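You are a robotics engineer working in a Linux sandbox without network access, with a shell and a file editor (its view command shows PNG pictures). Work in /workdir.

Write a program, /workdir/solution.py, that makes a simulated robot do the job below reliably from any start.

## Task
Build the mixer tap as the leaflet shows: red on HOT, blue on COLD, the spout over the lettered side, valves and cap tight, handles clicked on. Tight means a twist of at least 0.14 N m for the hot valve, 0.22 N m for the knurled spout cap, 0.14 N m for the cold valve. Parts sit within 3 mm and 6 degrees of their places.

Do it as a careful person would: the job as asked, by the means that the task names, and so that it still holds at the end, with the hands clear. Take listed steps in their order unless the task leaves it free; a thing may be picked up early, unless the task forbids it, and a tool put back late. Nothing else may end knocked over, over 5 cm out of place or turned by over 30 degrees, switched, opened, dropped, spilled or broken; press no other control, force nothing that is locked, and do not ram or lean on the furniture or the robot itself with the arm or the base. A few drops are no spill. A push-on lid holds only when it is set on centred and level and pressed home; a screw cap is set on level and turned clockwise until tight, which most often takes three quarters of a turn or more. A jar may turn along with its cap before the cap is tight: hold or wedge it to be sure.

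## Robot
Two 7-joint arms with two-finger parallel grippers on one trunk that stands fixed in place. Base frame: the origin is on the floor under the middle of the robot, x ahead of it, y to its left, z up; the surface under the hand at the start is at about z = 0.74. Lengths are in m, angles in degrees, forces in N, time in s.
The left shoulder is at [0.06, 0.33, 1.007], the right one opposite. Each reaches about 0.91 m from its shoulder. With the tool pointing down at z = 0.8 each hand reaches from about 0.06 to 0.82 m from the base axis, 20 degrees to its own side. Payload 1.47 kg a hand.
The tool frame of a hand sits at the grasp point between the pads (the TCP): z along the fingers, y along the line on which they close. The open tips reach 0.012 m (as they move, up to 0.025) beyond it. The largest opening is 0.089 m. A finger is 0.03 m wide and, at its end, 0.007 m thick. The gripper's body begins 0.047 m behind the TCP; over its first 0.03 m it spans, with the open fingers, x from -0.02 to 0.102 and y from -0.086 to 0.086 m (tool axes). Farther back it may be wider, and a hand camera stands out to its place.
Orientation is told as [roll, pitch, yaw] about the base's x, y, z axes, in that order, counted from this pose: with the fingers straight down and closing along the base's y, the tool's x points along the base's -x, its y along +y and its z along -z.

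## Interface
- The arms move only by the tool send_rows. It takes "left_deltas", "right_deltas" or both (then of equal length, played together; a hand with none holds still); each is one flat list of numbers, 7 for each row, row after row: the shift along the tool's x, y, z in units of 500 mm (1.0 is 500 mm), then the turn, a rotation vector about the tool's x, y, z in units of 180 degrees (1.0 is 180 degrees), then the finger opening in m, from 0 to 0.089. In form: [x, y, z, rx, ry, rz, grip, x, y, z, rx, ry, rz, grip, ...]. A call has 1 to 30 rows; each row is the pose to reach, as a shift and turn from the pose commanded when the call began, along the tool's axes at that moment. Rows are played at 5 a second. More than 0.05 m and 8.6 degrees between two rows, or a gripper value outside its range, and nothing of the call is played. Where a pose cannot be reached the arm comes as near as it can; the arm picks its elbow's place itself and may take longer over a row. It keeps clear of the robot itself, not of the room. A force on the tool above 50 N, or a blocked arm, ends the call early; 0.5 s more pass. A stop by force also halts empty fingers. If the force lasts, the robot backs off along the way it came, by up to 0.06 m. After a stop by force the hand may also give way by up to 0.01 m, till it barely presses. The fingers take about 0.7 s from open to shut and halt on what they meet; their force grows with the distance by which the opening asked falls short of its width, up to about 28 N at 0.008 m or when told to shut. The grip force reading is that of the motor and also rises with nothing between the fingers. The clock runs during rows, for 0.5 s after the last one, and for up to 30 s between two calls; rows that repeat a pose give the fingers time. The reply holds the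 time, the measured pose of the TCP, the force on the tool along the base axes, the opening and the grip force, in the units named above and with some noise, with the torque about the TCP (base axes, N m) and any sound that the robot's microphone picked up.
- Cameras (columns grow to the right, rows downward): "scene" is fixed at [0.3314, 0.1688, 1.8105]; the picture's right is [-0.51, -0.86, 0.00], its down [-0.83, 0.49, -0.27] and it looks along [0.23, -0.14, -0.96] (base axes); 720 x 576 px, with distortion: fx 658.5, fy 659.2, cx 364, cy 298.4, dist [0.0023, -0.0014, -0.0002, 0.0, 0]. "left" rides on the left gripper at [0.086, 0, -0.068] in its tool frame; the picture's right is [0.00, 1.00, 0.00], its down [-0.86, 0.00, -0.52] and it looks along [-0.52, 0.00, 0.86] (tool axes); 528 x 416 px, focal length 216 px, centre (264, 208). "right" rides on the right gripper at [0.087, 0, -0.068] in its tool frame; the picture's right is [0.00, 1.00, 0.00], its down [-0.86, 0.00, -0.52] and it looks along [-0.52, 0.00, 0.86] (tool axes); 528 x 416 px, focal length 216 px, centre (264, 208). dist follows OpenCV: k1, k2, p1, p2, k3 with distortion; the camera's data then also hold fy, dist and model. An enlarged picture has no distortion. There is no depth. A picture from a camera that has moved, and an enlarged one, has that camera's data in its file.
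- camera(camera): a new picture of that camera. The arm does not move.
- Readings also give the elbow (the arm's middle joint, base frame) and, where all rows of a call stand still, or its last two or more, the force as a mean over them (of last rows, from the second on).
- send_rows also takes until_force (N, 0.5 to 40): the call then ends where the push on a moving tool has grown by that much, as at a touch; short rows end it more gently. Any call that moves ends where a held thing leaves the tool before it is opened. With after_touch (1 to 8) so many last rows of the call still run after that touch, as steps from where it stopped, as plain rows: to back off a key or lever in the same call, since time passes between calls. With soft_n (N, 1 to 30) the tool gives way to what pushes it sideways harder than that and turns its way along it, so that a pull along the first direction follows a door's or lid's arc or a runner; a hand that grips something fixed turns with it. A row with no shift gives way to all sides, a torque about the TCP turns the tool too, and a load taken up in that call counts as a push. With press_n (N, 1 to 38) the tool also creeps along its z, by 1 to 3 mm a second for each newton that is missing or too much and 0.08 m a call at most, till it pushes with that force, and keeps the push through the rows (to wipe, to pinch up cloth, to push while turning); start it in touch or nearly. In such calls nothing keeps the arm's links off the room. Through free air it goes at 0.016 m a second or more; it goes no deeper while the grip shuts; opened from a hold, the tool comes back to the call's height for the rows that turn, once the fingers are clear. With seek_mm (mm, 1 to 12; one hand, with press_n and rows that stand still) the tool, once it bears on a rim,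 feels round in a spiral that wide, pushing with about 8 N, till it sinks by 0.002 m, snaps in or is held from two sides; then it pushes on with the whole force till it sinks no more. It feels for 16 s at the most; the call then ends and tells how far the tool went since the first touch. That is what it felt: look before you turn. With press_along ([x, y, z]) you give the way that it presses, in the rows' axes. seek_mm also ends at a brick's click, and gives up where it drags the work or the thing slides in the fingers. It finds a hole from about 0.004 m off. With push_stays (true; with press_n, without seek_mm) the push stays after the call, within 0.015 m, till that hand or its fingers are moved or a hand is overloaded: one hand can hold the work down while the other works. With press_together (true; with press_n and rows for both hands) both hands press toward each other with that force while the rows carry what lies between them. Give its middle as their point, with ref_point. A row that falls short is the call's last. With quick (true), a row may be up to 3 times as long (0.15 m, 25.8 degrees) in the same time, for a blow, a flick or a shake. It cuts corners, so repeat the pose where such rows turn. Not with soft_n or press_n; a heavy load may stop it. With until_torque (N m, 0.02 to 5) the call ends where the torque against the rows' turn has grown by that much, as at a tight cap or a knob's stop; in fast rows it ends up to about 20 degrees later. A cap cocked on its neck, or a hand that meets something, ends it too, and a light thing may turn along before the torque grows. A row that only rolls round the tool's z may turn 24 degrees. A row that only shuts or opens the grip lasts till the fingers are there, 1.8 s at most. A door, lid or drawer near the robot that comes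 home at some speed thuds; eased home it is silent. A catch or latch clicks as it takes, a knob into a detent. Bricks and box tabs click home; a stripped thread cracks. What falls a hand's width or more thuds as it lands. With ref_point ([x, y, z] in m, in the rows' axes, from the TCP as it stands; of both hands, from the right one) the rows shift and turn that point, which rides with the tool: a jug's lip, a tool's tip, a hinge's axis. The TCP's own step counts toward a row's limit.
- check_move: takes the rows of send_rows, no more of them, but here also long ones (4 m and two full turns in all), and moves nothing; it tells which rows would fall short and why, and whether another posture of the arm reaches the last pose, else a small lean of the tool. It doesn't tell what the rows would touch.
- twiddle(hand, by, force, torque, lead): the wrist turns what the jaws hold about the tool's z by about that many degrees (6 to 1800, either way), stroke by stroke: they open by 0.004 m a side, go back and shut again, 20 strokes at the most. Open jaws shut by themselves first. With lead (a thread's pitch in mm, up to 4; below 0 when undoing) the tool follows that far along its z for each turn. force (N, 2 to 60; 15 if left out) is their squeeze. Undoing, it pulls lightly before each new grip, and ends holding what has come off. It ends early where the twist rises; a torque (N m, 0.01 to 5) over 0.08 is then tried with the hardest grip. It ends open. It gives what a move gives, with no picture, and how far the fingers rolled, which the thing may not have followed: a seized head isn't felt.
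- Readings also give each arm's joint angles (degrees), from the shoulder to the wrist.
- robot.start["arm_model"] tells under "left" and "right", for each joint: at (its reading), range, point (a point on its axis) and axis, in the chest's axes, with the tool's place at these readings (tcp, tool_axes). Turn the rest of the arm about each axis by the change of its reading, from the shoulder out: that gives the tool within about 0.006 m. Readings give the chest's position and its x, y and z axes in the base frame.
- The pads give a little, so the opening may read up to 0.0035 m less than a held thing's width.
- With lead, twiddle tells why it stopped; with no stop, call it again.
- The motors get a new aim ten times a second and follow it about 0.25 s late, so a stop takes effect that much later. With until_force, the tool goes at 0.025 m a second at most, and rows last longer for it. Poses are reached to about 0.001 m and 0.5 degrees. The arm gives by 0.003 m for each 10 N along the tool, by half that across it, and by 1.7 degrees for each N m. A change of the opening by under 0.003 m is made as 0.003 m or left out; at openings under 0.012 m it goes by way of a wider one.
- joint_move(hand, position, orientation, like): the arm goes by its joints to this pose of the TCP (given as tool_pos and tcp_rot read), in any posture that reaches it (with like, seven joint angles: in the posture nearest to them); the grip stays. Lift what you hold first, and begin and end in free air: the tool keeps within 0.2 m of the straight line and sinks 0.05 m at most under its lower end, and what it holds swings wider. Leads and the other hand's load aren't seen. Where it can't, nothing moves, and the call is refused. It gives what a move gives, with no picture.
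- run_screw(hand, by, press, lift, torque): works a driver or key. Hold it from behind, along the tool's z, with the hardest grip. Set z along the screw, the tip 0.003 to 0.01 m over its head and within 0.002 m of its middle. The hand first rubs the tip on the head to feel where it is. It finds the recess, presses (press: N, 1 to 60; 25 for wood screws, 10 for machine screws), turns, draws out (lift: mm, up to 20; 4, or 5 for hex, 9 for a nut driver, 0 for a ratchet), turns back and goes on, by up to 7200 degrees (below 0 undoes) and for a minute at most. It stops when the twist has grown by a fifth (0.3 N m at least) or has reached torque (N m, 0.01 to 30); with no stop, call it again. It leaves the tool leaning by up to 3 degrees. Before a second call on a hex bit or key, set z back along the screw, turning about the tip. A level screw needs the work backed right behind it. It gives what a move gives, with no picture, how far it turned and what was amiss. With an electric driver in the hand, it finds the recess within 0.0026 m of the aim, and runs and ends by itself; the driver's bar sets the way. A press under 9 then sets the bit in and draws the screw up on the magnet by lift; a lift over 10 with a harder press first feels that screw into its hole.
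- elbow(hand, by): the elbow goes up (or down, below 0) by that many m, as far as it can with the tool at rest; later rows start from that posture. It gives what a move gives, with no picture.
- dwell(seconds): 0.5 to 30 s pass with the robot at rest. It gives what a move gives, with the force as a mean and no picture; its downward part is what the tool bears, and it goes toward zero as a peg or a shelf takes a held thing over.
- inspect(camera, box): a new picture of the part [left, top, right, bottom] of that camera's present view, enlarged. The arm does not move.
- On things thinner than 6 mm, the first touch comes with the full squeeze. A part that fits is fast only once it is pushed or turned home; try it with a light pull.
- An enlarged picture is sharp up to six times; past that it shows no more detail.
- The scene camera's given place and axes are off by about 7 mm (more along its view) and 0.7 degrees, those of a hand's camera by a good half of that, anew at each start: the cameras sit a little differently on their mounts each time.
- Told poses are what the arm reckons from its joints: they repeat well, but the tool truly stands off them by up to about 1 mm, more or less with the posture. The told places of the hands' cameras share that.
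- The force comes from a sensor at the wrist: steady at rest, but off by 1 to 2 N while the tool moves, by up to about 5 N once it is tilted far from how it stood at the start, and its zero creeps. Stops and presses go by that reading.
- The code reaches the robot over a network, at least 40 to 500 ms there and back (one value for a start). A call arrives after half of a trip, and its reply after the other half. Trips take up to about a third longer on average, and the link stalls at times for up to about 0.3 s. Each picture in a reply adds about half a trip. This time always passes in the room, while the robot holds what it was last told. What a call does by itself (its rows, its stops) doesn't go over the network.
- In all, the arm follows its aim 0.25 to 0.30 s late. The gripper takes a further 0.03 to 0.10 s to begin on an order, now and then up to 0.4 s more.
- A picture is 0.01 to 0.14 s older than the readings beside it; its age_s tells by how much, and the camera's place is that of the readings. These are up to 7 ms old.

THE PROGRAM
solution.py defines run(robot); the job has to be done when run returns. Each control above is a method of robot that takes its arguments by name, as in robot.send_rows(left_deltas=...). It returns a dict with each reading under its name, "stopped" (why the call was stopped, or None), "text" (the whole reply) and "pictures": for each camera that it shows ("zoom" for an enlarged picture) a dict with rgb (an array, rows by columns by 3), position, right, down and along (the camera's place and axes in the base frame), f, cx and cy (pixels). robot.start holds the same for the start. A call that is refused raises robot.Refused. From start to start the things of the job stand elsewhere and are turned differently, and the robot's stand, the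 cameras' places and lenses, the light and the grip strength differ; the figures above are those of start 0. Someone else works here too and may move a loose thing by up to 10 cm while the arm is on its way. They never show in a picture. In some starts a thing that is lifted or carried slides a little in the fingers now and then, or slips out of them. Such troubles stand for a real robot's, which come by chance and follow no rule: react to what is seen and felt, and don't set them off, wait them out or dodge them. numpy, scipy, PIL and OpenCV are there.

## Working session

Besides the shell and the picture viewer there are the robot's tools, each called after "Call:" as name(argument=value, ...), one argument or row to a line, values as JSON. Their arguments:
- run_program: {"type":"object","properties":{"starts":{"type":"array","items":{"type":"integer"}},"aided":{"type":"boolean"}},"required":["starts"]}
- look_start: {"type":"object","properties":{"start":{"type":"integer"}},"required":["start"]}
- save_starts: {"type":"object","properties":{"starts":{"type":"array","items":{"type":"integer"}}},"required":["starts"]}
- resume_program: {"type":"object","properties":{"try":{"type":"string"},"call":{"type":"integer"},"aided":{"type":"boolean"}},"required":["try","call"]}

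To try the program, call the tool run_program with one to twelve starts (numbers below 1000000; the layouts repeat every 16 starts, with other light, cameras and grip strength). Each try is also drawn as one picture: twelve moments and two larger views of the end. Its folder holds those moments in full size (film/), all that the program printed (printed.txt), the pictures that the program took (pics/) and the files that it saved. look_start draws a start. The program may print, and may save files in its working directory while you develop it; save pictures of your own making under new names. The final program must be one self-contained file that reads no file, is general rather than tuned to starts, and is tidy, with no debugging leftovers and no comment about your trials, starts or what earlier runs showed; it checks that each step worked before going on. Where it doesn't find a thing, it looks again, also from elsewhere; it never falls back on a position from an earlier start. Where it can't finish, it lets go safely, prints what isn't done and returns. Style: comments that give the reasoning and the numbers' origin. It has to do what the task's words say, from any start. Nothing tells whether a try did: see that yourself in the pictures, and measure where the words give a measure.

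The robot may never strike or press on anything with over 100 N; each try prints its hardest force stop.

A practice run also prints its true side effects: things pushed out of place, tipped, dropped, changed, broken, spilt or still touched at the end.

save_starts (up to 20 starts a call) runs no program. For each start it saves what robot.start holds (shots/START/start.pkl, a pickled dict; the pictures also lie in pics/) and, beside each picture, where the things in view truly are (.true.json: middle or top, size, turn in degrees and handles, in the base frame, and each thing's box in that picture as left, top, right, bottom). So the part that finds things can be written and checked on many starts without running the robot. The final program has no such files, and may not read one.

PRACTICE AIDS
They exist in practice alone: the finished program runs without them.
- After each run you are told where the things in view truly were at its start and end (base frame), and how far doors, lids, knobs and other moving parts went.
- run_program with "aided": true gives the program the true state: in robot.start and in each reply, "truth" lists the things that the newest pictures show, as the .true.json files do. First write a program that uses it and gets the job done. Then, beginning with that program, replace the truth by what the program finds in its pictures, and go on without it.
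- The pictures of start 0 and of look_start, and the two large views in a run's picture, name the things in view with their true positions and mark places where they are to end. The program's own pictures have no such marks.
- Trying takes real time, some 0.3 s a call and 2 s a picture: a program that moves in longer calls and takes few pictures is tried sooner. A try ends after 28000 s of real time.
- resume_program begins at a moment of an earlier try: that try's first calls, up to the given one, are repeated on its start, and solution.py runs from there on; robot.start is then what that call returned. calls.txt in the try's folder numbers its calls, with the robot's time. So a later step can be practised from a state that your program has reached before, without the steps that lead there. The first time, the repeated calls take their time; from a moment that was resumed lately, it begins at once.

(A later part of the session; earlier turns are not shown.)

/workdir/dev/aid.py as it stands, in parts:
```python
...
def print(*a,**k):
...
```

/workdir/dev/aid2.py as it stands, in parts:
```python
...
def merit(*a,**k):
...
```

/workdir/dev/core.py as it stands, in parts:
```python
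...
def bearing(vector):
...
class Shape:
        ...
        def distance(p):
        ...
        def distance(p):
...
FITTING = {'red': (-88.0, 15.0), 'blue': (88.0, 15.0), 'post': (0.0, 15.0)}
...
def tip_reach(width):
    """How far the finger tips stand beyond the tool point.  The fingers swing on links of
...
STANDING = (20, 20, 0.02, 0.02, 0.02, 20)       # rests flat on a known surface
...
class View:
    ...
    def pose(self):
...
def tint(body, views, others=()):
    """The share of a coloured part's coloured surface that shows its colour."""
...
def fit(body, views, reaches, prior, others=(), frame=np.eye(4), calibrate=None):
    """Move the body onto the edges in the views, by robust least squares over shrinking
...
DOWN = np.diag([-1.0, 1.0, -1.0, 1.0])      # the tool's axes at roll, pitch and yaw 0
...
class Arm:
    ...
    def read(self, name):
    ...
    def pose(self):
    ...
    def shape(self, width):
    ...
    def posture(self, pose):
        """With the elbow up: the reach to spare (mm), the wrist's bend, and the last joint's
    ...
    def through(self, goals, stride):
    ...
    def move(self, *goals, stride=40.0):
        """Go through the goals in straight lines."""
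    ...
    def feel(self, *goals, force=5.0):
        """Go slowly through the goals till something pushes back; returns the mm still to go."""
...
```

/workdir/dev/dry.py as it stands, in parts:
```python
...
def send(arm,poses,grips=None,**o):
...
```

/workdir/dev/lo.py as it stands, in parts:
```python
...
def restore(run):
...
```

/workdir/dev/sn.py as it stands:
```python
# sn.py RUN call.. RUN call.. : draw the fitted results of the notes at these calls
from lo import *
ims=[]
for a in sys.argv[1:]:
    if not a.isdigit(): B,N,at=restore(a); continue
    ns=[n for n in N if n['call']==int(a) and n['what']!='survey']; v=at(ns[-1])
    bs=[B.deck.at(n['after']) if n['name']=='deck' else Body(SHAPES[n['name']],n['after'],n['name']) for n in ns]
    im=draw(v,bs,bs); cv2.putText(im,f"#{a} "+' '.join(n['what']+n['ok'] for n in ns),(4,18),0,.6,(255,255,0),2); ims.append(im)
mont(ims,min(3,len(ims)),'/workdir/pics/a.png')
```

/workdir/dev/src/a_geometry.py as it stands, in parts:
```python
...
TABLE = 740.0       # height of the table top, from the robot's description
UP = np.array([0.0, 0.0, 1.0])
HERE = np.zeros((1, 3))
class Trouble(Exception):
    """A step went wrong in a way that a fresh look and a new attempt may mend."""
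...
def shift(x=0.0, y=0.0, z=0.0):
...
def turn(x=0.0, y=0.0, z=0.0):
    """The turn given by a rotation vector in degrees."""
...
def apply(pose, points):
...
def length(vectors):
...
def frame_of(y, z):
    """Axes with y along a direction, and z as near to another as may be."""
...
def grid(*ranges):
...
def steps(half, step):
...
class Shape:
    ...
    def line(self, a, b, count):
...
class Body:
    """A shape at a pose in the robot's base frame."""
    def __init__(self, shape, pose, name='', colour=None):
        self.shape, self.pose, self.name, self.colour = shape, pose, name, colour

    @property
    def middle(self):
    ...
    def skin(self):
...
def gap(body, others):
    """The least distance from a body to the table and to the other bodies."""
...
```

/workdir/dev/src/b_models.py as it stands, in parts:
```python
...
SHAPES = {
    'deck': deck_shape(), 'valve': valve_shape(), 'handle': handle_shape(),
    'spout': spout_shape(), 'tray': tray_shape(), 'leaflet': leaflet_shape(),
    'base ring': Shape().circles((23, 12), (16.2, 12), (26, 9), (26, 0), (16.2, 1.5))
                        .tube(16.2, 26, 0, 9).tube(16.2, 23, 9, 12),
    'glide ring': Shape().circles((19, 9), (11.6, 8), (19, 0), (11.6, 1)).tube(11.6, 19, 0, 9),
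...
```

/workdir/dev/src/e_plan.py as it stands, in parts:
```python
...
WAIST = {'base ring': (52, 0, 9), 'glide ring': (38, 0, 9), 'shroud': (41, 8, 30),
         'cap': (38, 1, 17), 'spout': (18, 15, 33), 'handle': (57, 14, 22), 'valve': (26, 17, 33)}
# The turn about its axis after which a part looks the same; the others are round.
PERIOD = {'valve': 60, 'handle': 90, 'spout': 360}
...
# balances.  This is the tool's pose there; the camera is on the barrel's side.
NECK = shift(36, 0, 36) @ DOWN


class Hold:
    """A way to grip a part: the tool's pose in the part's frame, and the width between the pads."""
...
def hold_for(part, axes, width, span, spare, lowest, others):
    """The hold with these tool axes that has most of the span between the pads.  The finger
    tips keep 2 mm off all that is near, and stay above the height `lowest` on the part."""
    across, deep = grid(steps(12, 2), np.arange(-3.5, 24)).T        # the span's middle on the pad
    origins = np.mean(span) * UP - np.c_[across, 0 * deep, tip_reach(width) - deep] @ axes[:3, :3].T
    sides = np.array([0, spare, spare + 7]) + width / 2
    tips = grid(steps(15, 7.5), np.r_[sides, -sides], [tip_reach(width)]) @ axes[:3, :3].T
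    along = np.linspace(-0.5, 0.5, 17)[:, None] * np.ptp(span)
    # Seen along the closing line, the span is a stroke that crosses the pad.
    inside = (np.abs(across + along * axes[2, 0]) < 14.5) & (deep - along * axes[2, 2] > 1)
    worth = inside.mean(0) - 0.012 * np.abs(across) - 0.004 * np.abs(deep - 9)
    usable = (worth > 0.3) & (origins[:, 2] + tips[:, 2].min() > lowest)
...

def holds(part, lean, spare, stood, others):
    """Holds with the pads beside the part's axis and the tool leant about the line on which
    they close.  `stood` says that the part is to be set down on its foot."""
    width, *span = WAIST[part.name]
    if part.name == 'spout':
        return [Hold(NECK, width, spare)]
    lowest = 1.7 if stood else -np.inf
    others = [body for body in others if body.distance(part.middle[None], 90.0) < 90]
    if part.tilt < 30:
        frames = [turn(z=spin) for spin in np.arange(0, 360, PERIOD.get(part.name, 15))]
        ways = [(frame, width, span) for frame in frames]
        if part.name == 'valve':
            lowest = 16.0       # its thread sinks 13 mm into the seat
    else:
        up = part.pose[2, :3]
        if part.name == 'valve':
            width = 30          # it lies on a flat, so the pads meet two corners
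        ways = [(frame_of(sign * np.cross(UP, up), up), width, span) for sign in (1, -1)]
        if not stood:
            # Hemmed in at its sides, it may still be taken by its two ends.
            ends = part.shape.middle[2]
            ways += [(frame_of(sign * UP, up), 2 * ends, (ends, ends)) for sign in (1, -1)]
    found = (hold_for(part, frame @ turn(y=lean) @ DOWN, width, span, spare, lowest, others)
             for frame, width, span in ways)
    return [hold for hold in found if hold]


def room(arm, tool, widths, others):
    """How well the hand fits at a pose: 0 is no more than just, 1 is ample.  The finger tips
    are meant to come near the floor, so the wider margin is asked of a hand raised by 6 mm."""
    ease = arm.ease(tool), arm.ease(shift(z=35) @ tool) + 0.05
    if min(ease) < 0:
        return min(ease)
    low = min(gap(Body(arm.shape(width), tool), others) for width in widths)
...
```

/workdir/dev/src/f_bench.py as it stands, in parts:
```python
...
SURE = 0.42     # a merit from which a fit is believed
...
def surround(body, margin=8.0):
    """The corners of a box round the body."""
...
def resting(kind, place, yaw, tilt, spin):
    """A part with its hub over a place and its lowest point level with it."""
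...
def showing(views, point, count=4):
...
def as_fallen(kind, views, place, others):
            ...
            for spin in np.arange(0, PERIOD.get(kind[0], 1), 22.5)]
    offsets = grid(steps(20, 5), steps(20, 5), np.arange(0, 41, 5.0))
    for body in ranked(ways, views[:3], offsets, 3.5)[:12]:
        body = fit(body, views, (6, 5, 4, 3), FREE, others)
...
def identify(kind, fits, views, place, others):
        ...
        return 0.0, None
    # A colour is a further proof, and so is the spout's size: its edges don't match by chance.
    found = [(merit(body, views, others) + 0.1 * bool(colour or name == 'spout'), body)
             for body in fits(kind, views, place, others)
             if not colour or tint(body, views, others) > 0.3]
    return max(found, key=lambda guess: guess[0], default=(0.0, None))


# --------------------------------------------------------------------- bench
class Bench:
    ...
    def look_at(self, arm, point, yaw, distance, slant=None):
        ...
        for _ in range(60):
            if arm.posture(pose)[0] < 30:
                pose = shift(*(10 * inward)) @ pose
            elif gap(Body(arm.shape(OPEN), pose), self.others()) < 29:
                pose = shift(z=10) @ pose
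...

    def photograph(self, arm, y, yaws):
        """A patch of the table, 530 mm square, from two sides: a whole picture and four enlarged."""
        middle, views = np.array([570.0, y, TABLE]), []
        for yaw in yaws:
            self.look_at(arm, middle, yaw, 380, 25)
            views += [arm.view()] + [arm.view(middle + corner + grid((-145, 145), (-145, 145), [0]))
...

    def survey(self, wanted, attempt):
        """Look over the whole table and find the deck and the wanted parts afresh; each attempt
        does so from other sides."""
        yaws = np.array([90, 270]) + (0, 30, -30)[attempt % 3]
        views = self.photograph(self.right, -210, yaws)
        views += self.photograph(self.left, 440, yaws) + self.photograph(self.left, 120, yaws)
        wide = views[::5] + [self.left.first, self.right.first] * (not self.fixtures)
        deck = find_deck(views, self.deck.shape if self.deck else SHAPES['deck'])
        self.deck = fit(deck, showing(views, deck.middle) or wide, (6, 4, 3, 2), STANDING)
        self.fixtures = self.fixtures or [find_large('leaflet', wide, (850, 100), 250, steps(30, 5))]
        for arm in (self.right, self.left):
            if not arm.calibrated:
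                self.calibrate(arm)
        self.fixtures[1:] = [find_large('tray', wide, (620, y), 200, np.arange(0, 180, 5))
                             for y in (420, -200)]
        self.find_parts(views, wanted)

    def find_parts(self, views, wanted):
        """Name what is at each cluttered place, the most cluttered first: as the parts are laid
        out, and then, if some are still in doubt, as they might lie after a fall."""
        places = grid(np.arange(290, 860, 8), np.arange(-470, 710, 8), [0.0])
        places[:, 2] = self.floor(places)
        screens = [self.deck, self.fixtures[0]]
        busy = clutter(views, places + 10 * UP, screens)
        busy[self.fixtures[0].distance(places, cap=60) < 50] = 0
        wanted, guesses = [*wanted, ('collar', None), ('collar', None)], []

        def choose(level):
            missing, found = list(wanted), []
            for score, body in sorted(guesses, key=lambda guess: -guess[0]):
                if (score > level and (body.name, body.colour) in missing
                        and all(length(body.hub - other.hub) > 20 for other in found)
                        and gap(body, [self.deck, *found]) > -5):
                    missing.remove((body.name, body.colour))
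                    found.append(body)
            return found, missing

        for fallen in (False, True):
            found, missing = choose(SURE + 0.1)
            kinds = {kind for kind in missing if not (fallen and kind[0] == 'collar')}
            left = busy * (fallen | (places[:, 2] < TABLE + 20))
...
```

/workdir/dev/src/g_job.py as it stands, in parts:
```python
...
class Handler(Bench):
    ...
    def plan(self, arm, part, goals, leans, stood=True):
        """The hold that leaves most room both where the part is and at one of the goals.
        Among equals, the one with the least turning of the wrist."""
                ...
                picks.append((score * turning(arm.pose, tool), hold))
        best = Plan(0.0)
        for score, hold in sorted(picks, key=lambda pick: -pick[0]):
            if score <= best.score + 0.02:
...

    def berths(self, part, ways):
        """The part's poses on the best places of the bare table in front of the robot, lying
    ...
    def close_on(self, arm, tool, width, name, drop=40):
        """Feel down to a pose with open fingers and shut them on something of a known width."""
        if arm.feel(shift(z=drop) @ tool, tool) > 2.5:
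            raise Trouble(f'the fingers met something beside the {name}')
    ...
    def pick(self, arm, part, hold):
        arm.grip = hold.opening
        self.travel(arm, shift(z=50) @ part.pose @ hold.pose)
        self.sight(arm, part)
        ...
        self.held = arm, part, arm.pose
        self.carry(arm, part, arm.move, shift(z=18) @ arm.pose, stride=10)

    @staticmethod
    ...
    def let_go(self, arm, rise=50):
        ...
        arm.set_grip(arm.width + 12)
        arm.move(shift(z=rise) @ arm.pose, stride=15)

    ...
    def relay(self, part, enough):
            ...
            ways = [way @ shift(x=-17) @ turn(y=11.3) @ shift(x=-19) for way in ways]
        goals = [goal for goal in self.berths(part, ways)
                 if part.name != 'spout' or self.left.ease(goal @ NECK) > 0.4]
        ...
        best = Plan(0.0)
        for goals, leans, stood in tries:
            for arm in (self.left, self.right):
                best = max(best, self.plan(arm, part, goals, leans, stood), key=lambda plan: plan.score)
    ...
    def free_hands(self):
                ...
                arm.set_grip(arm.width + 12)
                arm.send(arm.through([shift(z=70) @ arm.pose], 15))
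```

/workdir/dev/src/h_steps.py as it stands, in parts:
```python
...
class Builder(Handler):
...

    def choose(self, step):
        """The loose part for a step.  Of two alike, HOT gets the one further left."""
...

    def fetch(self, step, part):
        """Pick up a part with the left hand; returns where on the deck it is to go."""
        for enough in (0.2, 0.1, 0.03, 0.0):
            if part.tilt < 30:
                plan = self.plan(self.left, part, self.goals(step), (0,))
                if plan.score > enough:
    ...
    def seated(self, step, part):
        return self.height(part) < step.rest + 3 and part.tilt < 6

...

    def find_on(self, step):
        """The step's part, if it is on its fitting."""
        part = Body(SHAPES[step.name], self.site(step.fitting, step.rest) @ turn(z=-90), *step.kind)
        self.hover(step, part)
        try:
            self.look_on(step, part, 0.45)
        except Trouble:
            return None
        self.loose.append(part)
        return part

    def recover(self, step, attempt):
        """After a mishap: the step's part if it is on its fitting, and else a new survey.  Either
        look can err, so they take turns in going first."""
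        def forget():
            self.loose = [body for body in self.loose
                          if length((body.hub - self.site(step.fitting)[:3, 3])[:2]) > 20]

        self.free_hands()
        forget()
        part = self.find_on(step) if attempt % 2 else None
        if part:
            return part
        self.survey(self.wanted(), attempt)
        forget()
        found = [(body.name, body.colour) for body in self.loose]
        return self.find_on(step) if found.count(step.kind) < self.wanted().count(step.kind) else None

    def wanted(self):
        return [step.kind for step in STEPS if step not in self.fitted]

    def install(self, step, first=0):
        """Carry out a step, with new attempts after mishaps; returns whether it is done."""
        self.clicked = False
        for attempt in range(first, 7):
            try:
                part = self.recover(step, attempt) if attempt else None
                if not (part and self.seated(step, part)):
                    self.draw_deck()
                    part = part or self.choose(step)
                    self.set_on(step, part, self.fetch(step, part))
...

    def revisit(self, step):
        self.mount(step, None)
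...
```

View /workdir/pics/a.png

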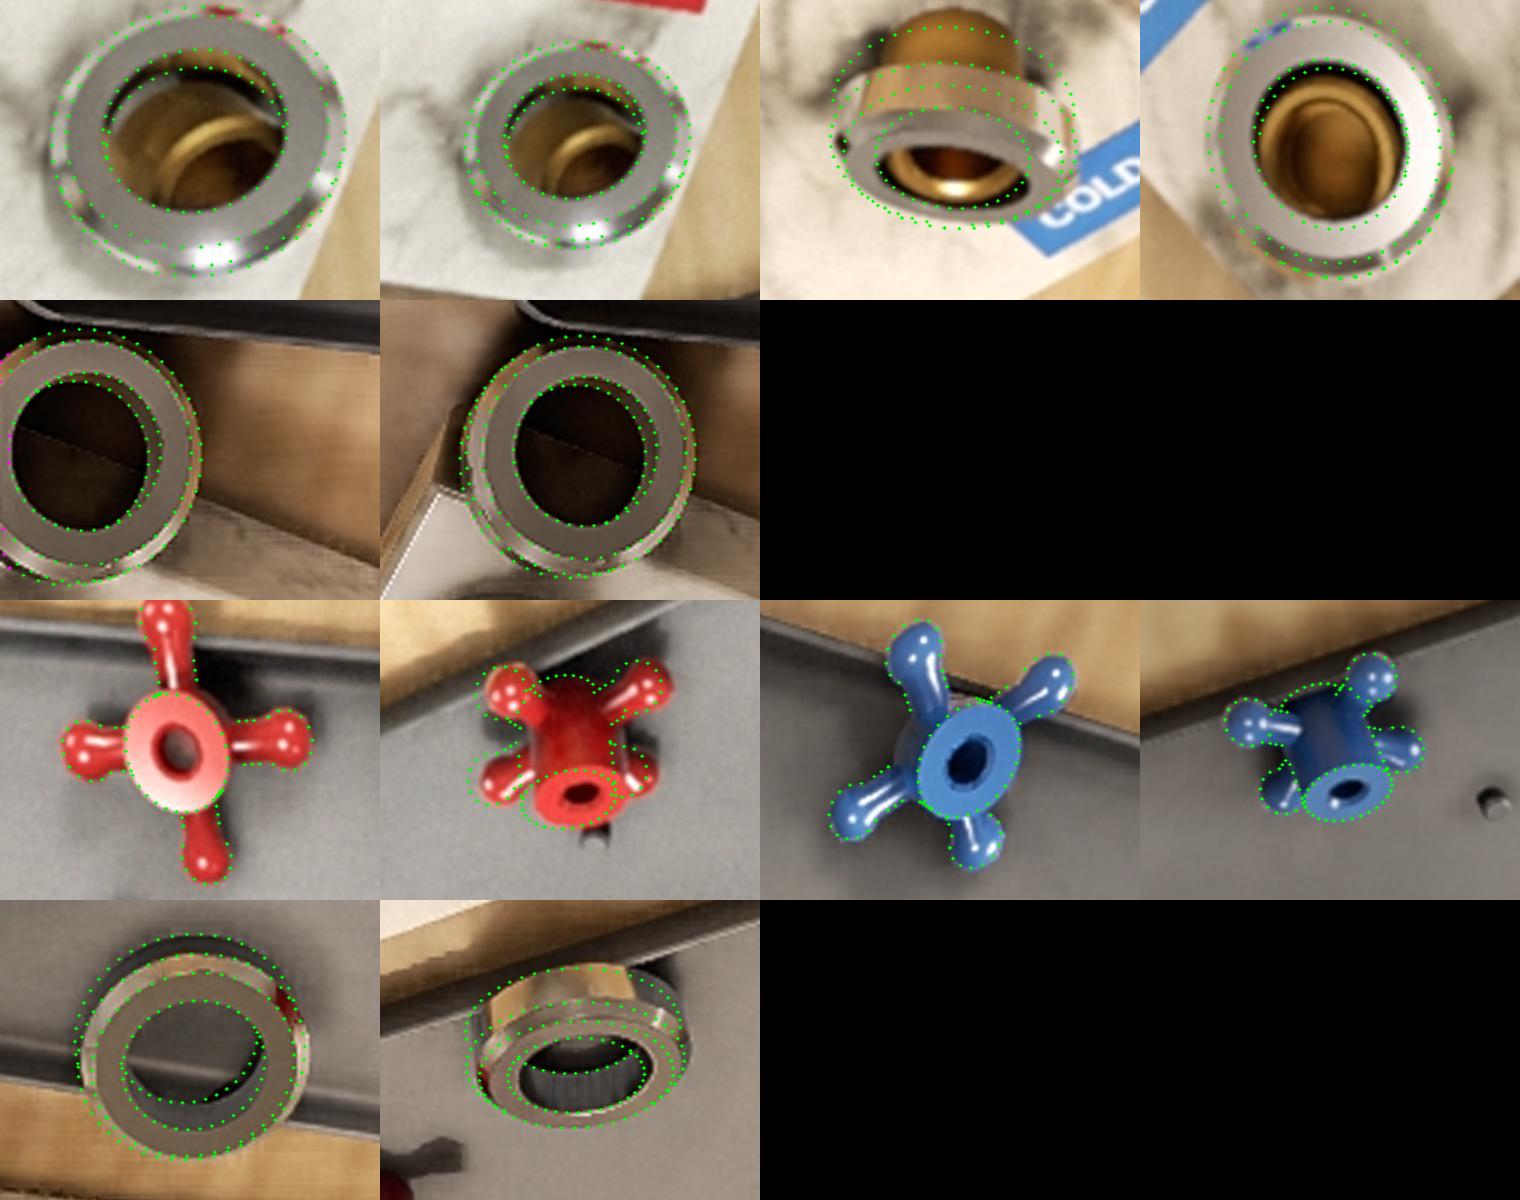

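```bash
cd /workdir/dev; grep -h -A2 "sight.*valve" ../runs/017_start33/log.txt | grep "grip 0" | sed 's/.* r=\([^]]*\]\).* w=/\1 w=/'; grep -h "plan.*valve" ../runs/017_start33/log.txt;  python3 - <<'E'
from lo import *
B,N,at=restore('017_start33')
for n in N:
    if n['name' if 'name' in n else 'what']=='valve' and n['what'] in('sight','in_hand'):
        P=n['after']; v=at(n); print(n['what'],n['call'],'up in part',P[2,:3].round(2),round(bearing(P[2,:3])),'closing line in part',round(bearing(v.arm.pose[:3,1]@P[:3,:3])))
print(SHAPES['valve'].points[46:52].round(1), SHAPES['valve'].distance(np.array([[13.,0,20],[0,13,20]])))
E
grep -n "corners = np.array" src/b_models.py
```

```text
[0.0, -14.4, -146.9] w=30.0 gf=27.3 
[-0.5, -30.6, -119.3] w=30.0 gf=28.2 
[0.1, 0.0, -177.7] w=25.9 gf=28.3 
[-0.3, -35.8, 59.1] w=30.0 gf=28.3 
[0.1, 0.1, 49.7] w=25.9 gf=27.7 
plan left valve red -35 0.19 (30, 7.0, [-14.0, 21.0], [490.0, 100.0])
plan right valve red -35 0.0 
plan left valve red 0 0.95 (30, 7.0, [-8.0, 12.0], [436.0, 76.0])
plan right valve red 0 0.0 
plan left valve red -35 0.2 (30, 7.0, [-22.0, 13.0], [490.0, 100.0])
plan right valve red -35 0.64 (30, 7.0, [-22.0, 13.0], [490.0, 200.0])
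plan left valve red 0 0.83 (26, 7.0, [0.0, 0.0], [641.0, 290.0])
plan left valve blue -35 0.43 (30, 7.0, [30.0, -17.0], [410.0, -100.0])
plan right valve blue -35 0.16 (30, 7.0, [26.0, -15.0], [490.0, 200.0])
plan left valve blue 0 0.96 (26, 7.0, [0.0, 0.0], [658.0, 116.0])
sight 100 up in part [-0.87  0.49 -0.  ] 150 closing line in part -120
in_hand 105 up in part [-0.87  0.5  -0.  ] 150 closing line in part -119
sight 112 up in part [-0.86  0.51 -0.1 ] 149 closing line in part -120
in_hand 117 up in part [ 0.08 -0.04  1.  ] -27 closing line in part -120
sight 124 up in part [ 0. -0.  1.] -12 closing line in part -89
in_hand 129 up in part [ 0. -0.  1.] -6 closing line in part -90
sight 178 up in part [-0.87  0.49 -0.  ] 151 closing line in part -119
in_hand 183 up in part [0.03 0.01 1.  ] 19 closing line in part -118
sight 188 up in part [-0.  0.  1.] 175 closing line in part -90
in_hand 193 up in part [-0.01  0.    1.  ] 153 closing line in part -89
[[ 1.9 13.9 16. ]
 [ 3.7 12.9 16. ]
 [ 5.6 11.8 16. ]
 [ 7.4 10.7 16. ]
 [ 9.3  9.6 16. ]
 [11.1  8.6 16. ]] [ 0. -1.]
33:    corners = np.array([apply(turn(z=60 * k), (0, 15.0, 0)) for k in range(6)])
```

```bash
cd /workdir/dev; python3 sn.py 017_start33 100 124 129
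```

```text
(no output)
```

View /workdir/pics/a.png

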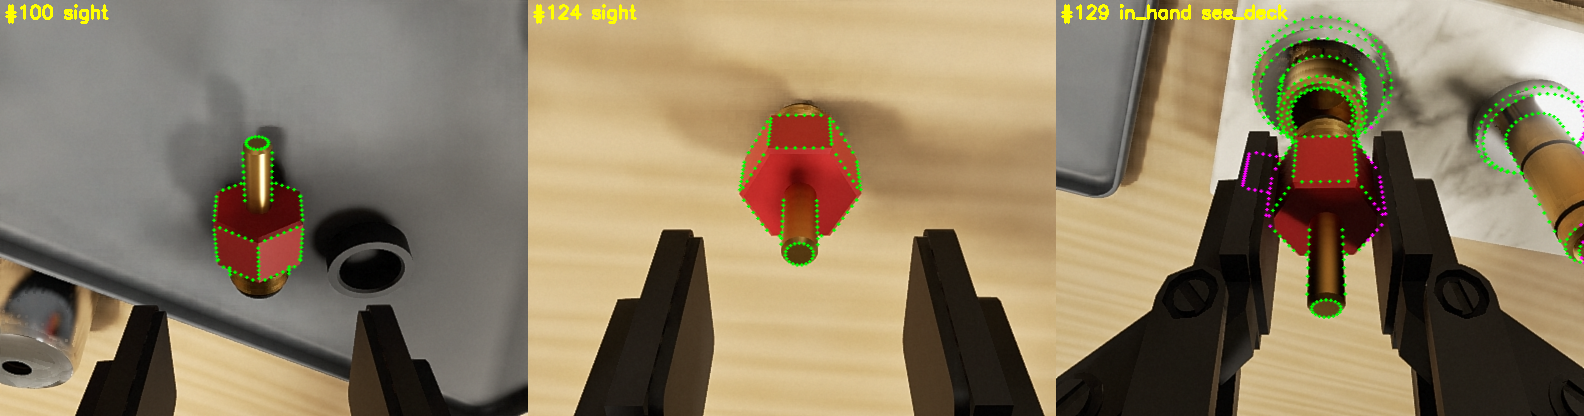

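```bash
cd /workdir/dev
python3 - <<'E'
p='src/f_bench.py'; s=open(p).read()
s=s.replace('''    offsets = grid(steps(20, 5), steps(20, 5), np.arange(0, 41, 5.0))
''','''    ways = [body for body in ways if body.middle[2] < place[2] + 45]     # else it would topple
    offsets = grid(steps(20, 5), steps(20, 5), np.arange(0, 41, 5.0))
''')
a=s.index("    # A colour is a further proof"); b=s.index("    return max(found, key=lambda guess")
s=s[:a]+'''    # A colour is a further proof, and so is the spout's size: its edges don't match by chance.
    # Upside down, a base ring has the edges of an upright one bar the chamfer, so it fits on both.
    found = [(merit(body, views, others) + 0.1 * bool(colour or name == 'spout')
              - 0.06 * (name == 'base ring' and body.tilt > 90), body)
             for body in fits(kind, views, place, others)
             if not colour or tint(body, views, others) > 0.3]
'''+s[b:]
s=s.replace('''            if arm.posture(pose)[0] < 30:
                pose = shift(*(10 * inward)) @ pose
''','''            spare = arm.posture(pose)[0]
            if not 30 < spare < 380:
                pose = shift(*(10 * np.sign(200 - spare) * inward)) @ pose
''')
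s=s.replace('''    def photograph(self, arm, y, yaws):
        """A patch of the table, 530 mm square, from two sides: a whole picture and four enlarged."""
        middle, views = np.array([570.0, y, TABLE]), []
        for yaw in yaws:
            self.look_at(arm, middle, yaw, 380, 25)''','''    def photograph(self, arm, y, attempt):
        """A patch of the table, 530 mm square, from two sides: a whole picture and four enlarged.
        Each attempt looks from other sides, and every third also nearer to the table's edge."""
        x, aside = ((570, 0), (570, 30), (500, -30))[attempt % 3]
        middle, views = np.array([x, y, TABLE]), []
        for yaw in (90, 270):
            self.look_at(arm, middle, yaw + aside, 380, 25)''')
a=s.index("    def survey(")
s=s[:a]+'''    def survey(self, wanted, attempt):
        """Look over the whole table and find the deck and the wanted parts; returns the views."""
        views = [view for arm, y in ((self.right, -210), (self.left, 440), (self.left, 120))
                 for view in self.photograph(arm, y, attempt)]
        wide = views[::5] + [self.left.first, self.right.first] * (not self.fixtures)
        deck = find_deck(views, self.deck.shape if self.deck else SHAPES['deck'])
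        self.deck = fit(deck, showing(views, deck.middle) or wide, (6, 4, 3, 2), STANDING)
        self.fixtures = self.fixtures or [find_large('leaflet', wide, (850, 100), 250, steps(30, 5))]
        for arm in (self.right, self.left):
            if not arm.calibrated:
                self.calibrate(arm)
        self.fixtures[1:] = [find_large('tray', wide, (620, y), 200, np.arange(0, 180, 5))
                             for y in (420, -200)]
        self.find_parts(views, wanted)
        return views

    def unexplained(self, views, known):
        """Cluttered places that nothing in a growing list accounts for, the most cluttered first."""
        places, leaflet = grid(np.arange(210, 860, 8), np.arange(-470, 710, 8), [0.0]), self.fixtures[0]
        places[:, 2] = self.floor(places)
        busy = clutter(views, places + 10 * UP, [self.deck, leaflet])
        busy[leaflet.distance(places, cap=60) < 50] = 0
        while True:
            for body in known:
                busy[body.distance(places * (1, 1, 0) + body.middle * UP) < 14] = 0
            if busy.max() < 0.25:
                return
            place = places[busy.argmax()]
            busy[length(places - place) < 26] = 0
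            yield place

    def guess(self, kind, fits, views, place):
        near = showing(views, place + 10 * UP)
        return identify(kind, fits, near, place, [self.deck, self.fixtures[0]]) if near else (0.0, None)

    def has_room(self, body, found):
        """Whether a fit is more than a second sight of something that is there already."""
        twins = [apply(self.deck.pose, part.hub) for part in self.fitted.values() if part.name == body.name]
        return (all(length(body.hub - hub) > 10 for hub in twins)
                and all(length(body.hub - other.hub) > 20 for other in found)
                and gap(body, [self.deck, *found]) > -5)

    def find_parts(self, views, wanted):
        """Name what lies at each cluttered place beside the deck, till all parts are found."""
        wanted, guesses, found = [*wanted, ('collar', None), ('collar', None)], [], []

        def choose(level):
            missing, found[:] = list(wanted), []
            for score, body in sorted(guesses, key=lambda guess: -guess[0]):
                if score > level and body.kind in missing and self.has_room(body, found):
                    missing.remove(body.kind)
                    found.append(body)
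            return missing

        for place in self.unexplained(views, found):
            for kind in set(wanted) if place[2] < TABLE + 20 else ():
                score, body = self.guess(kind, as_laid, views, place)
                if score > 0.3 and self.floor(body.hub) != place[2]:
                    score, body = self.guess(kind, as_laid, views, np.r_[body.hub[:2], self.floor(body.hub)])
                guesses.append((score, body))
            if not choose(SURE + 0.1):
                break
        choose(SURE)
        self.loose = [body for body in found if body.name != 'collar']
        # The peg is hidden under the nozzle of the spout as that stands in its tray.
        pegs = [body for body in self.holders if body.name == 'peg']
        pegs += [Body(SHAPES['peg'], body.pose @ shift(x=116), 'peg') for body in self.loose
                 if body.name == 'spout' and body.tilt < 5]
        self.holders = pegs[:1] + [body for body in found if body.name == 'collar']

    def examine(self, guess):
        """Close pictures from three sides tell whether a part is there, and how it lies."""
        arm = min(self.left, self.right, key=lambda arm: abs(length((guess.hub - arm.shoulder)[:2]) - 480))
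        views = []
        for yaw in (70, 170, 280):
            self.look_at(arm, guess.middle, yaw, 220)
            views.append(arm.view(surround(guess, 22)))
        place = np.r_[guess.hub[:2], max(guess.skin()[:, 2].min() - 20, TABLE)]
        score, body = identify(guess.kind, as_fallen, views, place, self.others())
        if score > SURE + 0.08 and self.has_room(body, self.loose):
            self.loose.append(body)

    def find_fallen(self, views, kind, count):
        """After a mishap the parts of a kind may lie anyhow, or hang on a fitting.  Those that
        seem to lie as usual are examined first, then the likeliest of the other places."""
        def guesses(usual):
            yield from usual
            doubtful = []
            tops = [self.site(fitting, height)[:3, 3] for fitting in FITTING for height in (35, 75)]
            for place in itertools.chain(self.unexplained(views, self.loose + self.holders), tops):
                score, body = self.guess(kind, as_fallen, views, place)
                if score > SURE + 0.1 and self.has_room(body, self.loose):
                    yield body
                elif score > 0.3 and self.has_room(body, self.loose):
                    doubtful.append((score, body))
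            yield from (body for _, body in sorted(doubtful, key=lambda guess: -guess[0])[:4])

        likely = guesses([body for body in self.loose if body.kind == kind])
        self.loose = [body for body in self.loose if body.kind != kind]
        for guess in likely:
            if self.has_room(guess, self.loose):
                self.examine(guess)
            if [body.kind for body in self.loose].count(kind) == count:
                return
'''
open(p,'w').write(s)

p='src/a_geometry.py'; s=open(p).read()
s=s.replace("""        self.shape, self.pose, self.name, self.colour = shape, pose, name, colour
""","""        self.shape, self.pose, self.name, self.colour = shape, pose, name, colour
        self.kind = name, colour
""")
open(p,'w').write(s)

p='src/e_plan.py'; s=open(p).read()
s=s.replace("'spout': (18, 15, 33)","'spout': (18, -12, 12)")
s=s.replace('''NECK = shift(36, 0, 36) @ DOWN
''','''NECK = shift(36, 0, 36) @ DOWN
# Fallen on its side it is taken by the rising stretch of the neck, the axis of this frame.
RISER = shift(54, 0, 41) @ turn(y=46.6)
''')
a=s.index("    across, deep = grid("); b=s.index("    worth = inside.mean")
s=s[:a]+'''    across, deep = grid(steps(12, 2), np.arange(-3.5, 24)).T        # the span's middle on the pad
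    origins = span.mean(0) - np.c_[across, 0 * deep, tip_reach(width) - deep] @ axes[:3, :3].T
    sides = np.array([0, spare, spare + 7]) + width / 2
    tips = grid(steps(15, 7.5), np.r_[sides, -sides], [tip_reach(width)]) @ axes[:3, :3].T
    # Seen along the closing line, the span is a stroke that crosses the pad.
    stroke = np.linspace(-0.5, 0.5, 17)[:, None] * ((span[1] - span[0]) @ axes[:3, :3])
    inside = (np.abs(across + stroke[:, :1]) < 14.5) & (deep - stroke[:, 2:] > 1)
'''+s[b:]
a=s.index("def holds("); b=s.index("def room(")
s=s[:a]+'''def holds(part, lean, spare, stood, others):
    """Holds with the pads beside the part's axis, on a line that slopes by 38 degrees at most,
    and the tool leant about that line.  `stood` says that the part is to be set on its foot."""
    width, *span = WAIST[part.name]
    if part.name == 'spout' and part.tilt < 30:
        return [Hold(NECK, width, spare)]
    axis, up = RISER if part.name == 'spout' else np.eye(4), part.pose[2, :3]
    span, lowest = apply(axis, np.outer(span, UP)), 1.7 if stood else -np.inf
    spins = [(spin, width) for spin in bearing(up @ axis[:3, :3]) + np.arange(0, 360, 15)]
    if part.name in ('valve', 'handle'):
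        spins = [(spin, width) for spin in range(0, 360, PERIOD[part.name])]
    if part.name == 'valve' and part.tilt < 30:
        lowest = 16.0       # its thread sinks 13 mm into the seat
    elif part.name == 'valve':
        spins += [(spin + 30, 30) for spin, _ in spins]     # half way between, the pads read 30
    lines = [((axis @ turn(z=spin))[:3, 1], width) for spin, width in spins]
    ways = [(frame_of(line, up), width, span) for line, width in lines if abs(line @ up) < 0.62]
    if not stood and abs(part.tilt - 90) < 30 and part.name != 'spout':
        # Hemmed in at its sides, it may still be taken by its two ends.
        hub = part.shape.middle * UP
        ways += [(frame_of(sign * UP, up), 2 * hub[2], np.array([hub, hub])) for sign in (1, -1)]
    others = [body for body in others if body.distance(part.middle[None], 90.0) < 90]
    found = (hold_for(part, frame @ turn(y=lean) @ DOWN, width, span, spare, lowest, others)
             for frame, width, span in ways)
    return [hold for hold in found if hold]


def backed(tool, by):
    """The tool drawn back off a part: straight up, or along the fingers if one is the higher."""
    return shift(z=by) @ tool if abs(tool[2, 1]) < 0.1 else tool @ shift(z=-by)


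'''+s[b:]
s=s.replace("arm.ease(shift(z=35) @ tool) + 0.05","arm.ease(backed(tool, 35)) + 0.05")
open(p,'w').write(s)

p='src/g_job.py'; s=open(p).read()
a=s.index('        """The hold that leaves most room'); b=s.index("    def berths(")
s=s[:a]+'''        """The hold that leaves most room both where the part is and at one of the poses that
        `goals` gives for that hold.  Among equals, the one with the least turning of the wrist."""
        others, picks = self.others(part), []
        if length(part.middle - arm.shoulder) > 850 or arm.sign * part.middle[1] < -260:
            return Plan(0.0)

        def turning(a, b):
            return 1 - abs(arm.posture(a)[2] - arm.posture(b)[2]) / 1500

        for lean, (spare, worth) in itertools.product(leans, ((7.0, 1.0), (3.5, 0.6))):
            for hold in holds(part, lean, spare, stood, others):
                tool = part.pose @ hold.pose
                # Leaning by more than 66 degrees where it sets the part down, the hand hits the table.
                if (-hold.pose[2, 2] if stood else length(hold.pose[:2, 2])) < 0.4:
                    continue
                if gap(Body(arm.shape(hold.opening), tool), [part]) < 0.5:
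                    continue
                score = room(arm, tool, (hold.width, hold.opening), others) * worth
                # A grip by the ends is the less sure, and so is one with a finger over the other.
                score *= (1 - 0.7 * (abs(hold.pose[2, 1]) > 0.9)) * (1 - abs(tool[2, 1]))
                picks.append((score * turning(arm.pose, tool), hold))
        best = Plan(0.0)
        for score, hold in sorted(picks, key=lambda pick: -pick[0]):
            if score <= best.score + 0.02:
                break
            ends = [(turning(part.pose @ hold.pose, goal @ hold.pose), arm.ease(goal @ hold.pose), goal)
                    for goal in goals(hold)]
            for worth, ease, goal in sorted(ends, key=lambda end: -end[0] * end[1]):
                if min(score, ease * worth) <= best.score + 0.02:
                    break
                there = room(arm, goal @ hold.pose, (hold.width, hold.width + 12), others) * worth
                if min(score, there) > best.score:
                    best = Plan(min(score, there), arm, hold, goal)
        return best

'''+s[b:]
s=s.replace("if arm.feel(shift(z=drop) @ tool, tool) > 2.5:","if arm.feel(backed(tool, drop), tool) > 2.5:")
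s=s.replace("self.travel(arm, shift(z=50) @ part.pose @ hold.pose)","self.travel(arm, backed(part.pose @ hold.pose, 50))")
s=s.replace('''        self.carry(arm, part, arm.move, shift(z=18) @ arm.pose, stride=10)
''','''        # Straight up till it is clear, for it may hang on a fitting.
        rises = (z for z in (18, 33, 48, 63) if gap(part.at(shift(z=z) @ part.pose), self.others(part)) > 6)
        self.carry(arm, part, arm.move, shift(z=next(rises, 78)) @ arm.pose, stride=10)
''')
s=s.replace("arm.move(shift(z=rise) @ arm.pose, stride=15)","arm.move(backed(arm.pose, rise), stride=15)")
s=s.replace("arm.send(arm.through([shift(z=70) @ arm.pose], 15))","arm.send(arm.through([backed(arm.pose, 30), shift(z=40) @ backed(arm.pose, 30)], 15))")
a=s.index("        goals = [goal for goal in self.berths(part, ways)"); b=s.index("        best = Plan(0.0)\n        for goals, leans")
s=s[:a]+'''        standing = [goal for goal in self.berths(part, ways)
                    if part.name != 'spout' or self.left.ease(goal @ NECK) > 0.4]

        def lying(hold):
            # On its side across the left arm's line of reach, it can be stood up from either end.
            # A handle balances on a ball at 96 degrees; from 75 it falls towards its foot.
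            tilt, spin = 75 if part.name == 'handle' else 90, -bearing(hold.pose[:3, 2])
            return self.berths(part, [resting(part.kind, HERE[0], yaw, tilt, spin).pose for yaw in (90, -90)])

        gentle, steep = (-12, 12, -24, 24), (-35, 35, -30, 30, -45, 45, -55, 55, -60, 60)
        if part.tilt < 30:
            tries = [((0,), True), (gentle, True)]
        else:
            tries = [((0, *gentle, *steep), True), ((0, -15, 15), False), ((-24, 24, *steep), False)]
'''+s[b:]
s=s.replace('''        for goals, leans, stood in tries:
''','''        for leans, stood in tries:
            goals = (lambda hold: standing) if stood else lying
''')
open(p,'w').write(s)

p='src/h_steps.py'; s=open(p).read()
a=s.index("    def choose(self, step):"); b=s.index("    def fetch(")
s=s[:a]+'''    def beside(self, step, part):
        """How far a part is from the axis of the step's fitting."""
        return length((part.hub - self.site(step.fitting)[:3, 3])[:2])

    def choose(self, step):
        """The loose part for a step.  Of two alike: one that is on the fitting, else the left one."""
        parts = [part for part in self.loose if part.kind == step.kind]
        if not parts:
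            raise Trouble(f'the {step.name} is not to be seen')
        return max(parts, key=lambda part: (self.beside(step, part) < 45, part.middle[1]))

'''+s[b:]
s=s.replace('''            if part.tilt < 30:
                plan = self.plan(self.left, part, self.goals(step), (0,))''','''            if part.tilt < 15:
                plan = self.plan(self.left, part, lambda hold: self.goals(step), (0,))''')
s=s.replace("return self.height(part) < step.rest + 3 and part.tilt < 6","return self.height(part) < step.rest + 3 and part.tilt < 6 and self.beside(step, part) < 5")
a=s.index("    def find_on("); b=s.index("    def revisit(")
s=s[:a]+'''    def find_on(self, step):
        """See whether the step's part is on its fitting."""
        part = Body(SHAPES[step.name], self.site(step.fitting, step.rest) @ turn(z=-90), *step.kind)
        try:
            self.hover(step, part)
            self.look_on(step, part, 0.45)
        except Trouble:
            return False
        self.loose.append(part)
        return True

    def recover(self, step, attempt):
        """After a mishap: find the step's part on its fitting, or by a new survey.  Either look
        can err, so they take turns in going first."""
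        self.free_hands()
        if attempt % 2 and self.find_on(step):
            return
        count = self.wanted().count(step.kind)
        self.find_fallen(self.survey(self.wanted(), attempt), step.kind, count)
        if not attempt % 2 and [body.kind for body in self.loose].count(step.kind) < count:
            self.find_on(step)

    def wanted(self):
        return [step.kind for step in STEPS if step not in self.fitted]

    def install(self, step, first=0):
        """Carry out a step, with new attempts after mishaps; returns whether it is done."""
        self.clicked = False
        for attempt in range(first, 10):
            part = None
            try:
                if attempt:
                    self.recover(step, attempt)
                part = self.choose(step)
                if self.seated(step, part):
                    self.hover(step, part)
                else:
                    self.draw_deck()
                    self.set_on(step, part, self.fetch(step, part))
                self.fasten(step, part)
                self.mount(step, part)
                return True
            except (Trouble, self.robot.Refused) as trouble:
                print(f'{step}: {trouble}.')
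                self.loose = [body for body in self.loose if body is not part]
        return False

'''+s[b:]
open(p,'w').write(s)
E
cd ..; python3 dev/build.py dev/aid.py dev/aid2.py dev/x5.py dev/x6.py; cd dev; cat dry.py
```

```text
# dry.py n n n : kinematic dry run of the whole job from the true layout (no physics, no vision)
from off import *
import core
from tr import truth
exec(open('/workdir/dev/aid.py').read().split('def truth_bodies')[1].join(['def truth_bodies','']).split('def run')[0])
V=len(sys.argv)>1 and sys.argv[1]=='-v'
def setpose(arm,pose):
    arm.reply=dict(arm.reply); arm.reply[arm.side+'_tool_pos']=pose[:3,3]/1000
    arm.reply[arm.side+'_tcp_rot']=Rotation.from_matrix((pose@DOWN)[:3,:3]).as_euler('xyz',degrees=True)
    arm.reply[arm.side+'_joint angles']=[0]*7
W=[0]; OUT=[]; ROWS=[0]
def send(arm,poses,grips=None,**o):
    e=min(arm.ease(p) for p in poses); ROWS[0]+=len(poses)+3
    if e<-0.06: OUT.append(f'!ease{e:.2f}')
    setpose(arm,poses[-1]); arm.reply[arm.side+'_gripper_width']=max(arm.grip,W[0] if arm.grip==0 else 0)/1000
    if 'until_torque' in o: arm.reply[arm.side+'_torque']=[0,0,0]; return 'stop'
    arm.reply[arm.side+'_torque']=[0,0,1. if arm.grip==0 else 0]; arm.heard='snap'
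Arm.send=send; Arm.untwist=setpose; Arm.view=lambda *a:None; Arm.push=lambda s,*a:None
core.LOG=lambda *a:None
_co=Handler.close_on
def co(s,arm,tool,width,*a,**k): W[0]=width; return _co(s,arm,tool,width,*a,**k)
Handler.close_on=co
for k in ('calibrate','sight','in_hand','see_deck'): setattr(Builder,k,lambda *a,**k:None)
def look_on(s,step,part):
    place=s.site(step.fitting,step.home); part.pose=place@turn(z=bearing((inverse(place)@part.pose)[:3,0])); return inverse(place)@part.pose
Builder.look_on=look_on
_plan=Handler.plan; LAST={}
def plan(s,arm,part,goals,leans,*a,**k):
    r=_plan(s,arm,part,goals,leans,*a,**k)
    if r.arm: LAST[id(r.hold)]=r
    if V: print('  plan',arm.side,part.name,len(goals),leans[0],round(r.score,2))
    return r
Handler.plan=plan
_pick=Handler.pick
def pick(s,arm,part,hold):
    OUT.append(f"{arm.side[0].upper()}{LAST[id(hold)].score*10:.0f}"+(f"/{length(yaw_and_lean(part.pose@hold.pose)[1]):.0f}" if length(yaw_and_lean(part.pose@hold.pose)[1])>3 else '')+('e' if hold.width>54 and part.name=='valve' else '')+('n' if hold.spare<5 else ''))
    return _pick(s,arm,part,hold)
Handler.pick=pick
def world(n):
    B=Builder(FakeRobot(load_start(n))); TB=[]
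    for b in truth_bodies(truth(n)):
        if all(b.name!=o.name or length(b.middle-o.middle)>15 for o in TB): TB.append(b)
    B.deck=[b for b in TB if b.name=='deck'][0]
    B.loose=[b for b in TB if b.name in WAIST]
    g=lambda k,c=None:[b for b in B.loose if b.name==k and b.colour==c][0]
    T=[shift(*g('glide ring').pose[:2,3],TABLE)@turn(z=bearing(g('cap').hub-g('handle','red').hub)-90)@shift(-21),
       shift(*g('spout').pose[:2,3],TABLE)@turn(z=bearing(g('spout').pose[:3,0])+90)@shift(-46,-2)]
    B.fixtures=[Body(SHAPES['leaflet'],shift(max(T[0][0,3],T[1][0,3])+160,(T[0][1,3]+T[1][1,3])/2+30,TABLE),'leaflet')]+[Body(SHAPES['tray'],P@turn(z=90),'tray') for P in T]
    for P in T: B.holders.append(Body(SHAPES['collar'],P@shift(-74,-4 if P[1,3]>0 else 6,4),'collar'))
    B.holders+=[Body(SHAPES['peg'],b.pose@shift(x=116),'peg') for b in B.loose if b.name=='spout']
    return B
if __name__=='__main__':
  for n in [int(a) for a in sys.argv[1:] if a.isdigit()]:
    B=world(n); t=time.time(); OUT.clear(); ROWS[0]=0
    try: B.park(B.right); B.park(B.left); B.look_at(B.left,B.deck.middle,270,270); B.draw_deck(); OUT.append(f'drawn{B.drawn:.0f}')
    except Trouble as e: OUT.append(f'<{e}>')
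    for step in STEPS:
        OUT.append('|'+step.name[:2])
        try: B.clicked=False; p=B.choose(step); B.set_on(step,p,B.fetch(step,p)); B.fasten(step,p); B.mount(step,p)
        except Trouble as e:
            OUT.append(f'<{e}>'); B.held=None
            parts=[p for p in B.loose if (p.name,p.colour)==(step.name,step.colour)]
            if parts: p=max(parts,key=lambda p:p.middle[1]); p.pose=B.site(step.fitting,step.home)@turn(z=-90); B.mount(step,p)
            B.left.grip=OPEN; B.left.send([shift(z=100)@B.left.pose])
    print(n,f'{time.time()-t:.0f}s {ROWS[0]/5:.0f}s',' '.join(OUT),flush=True)
```

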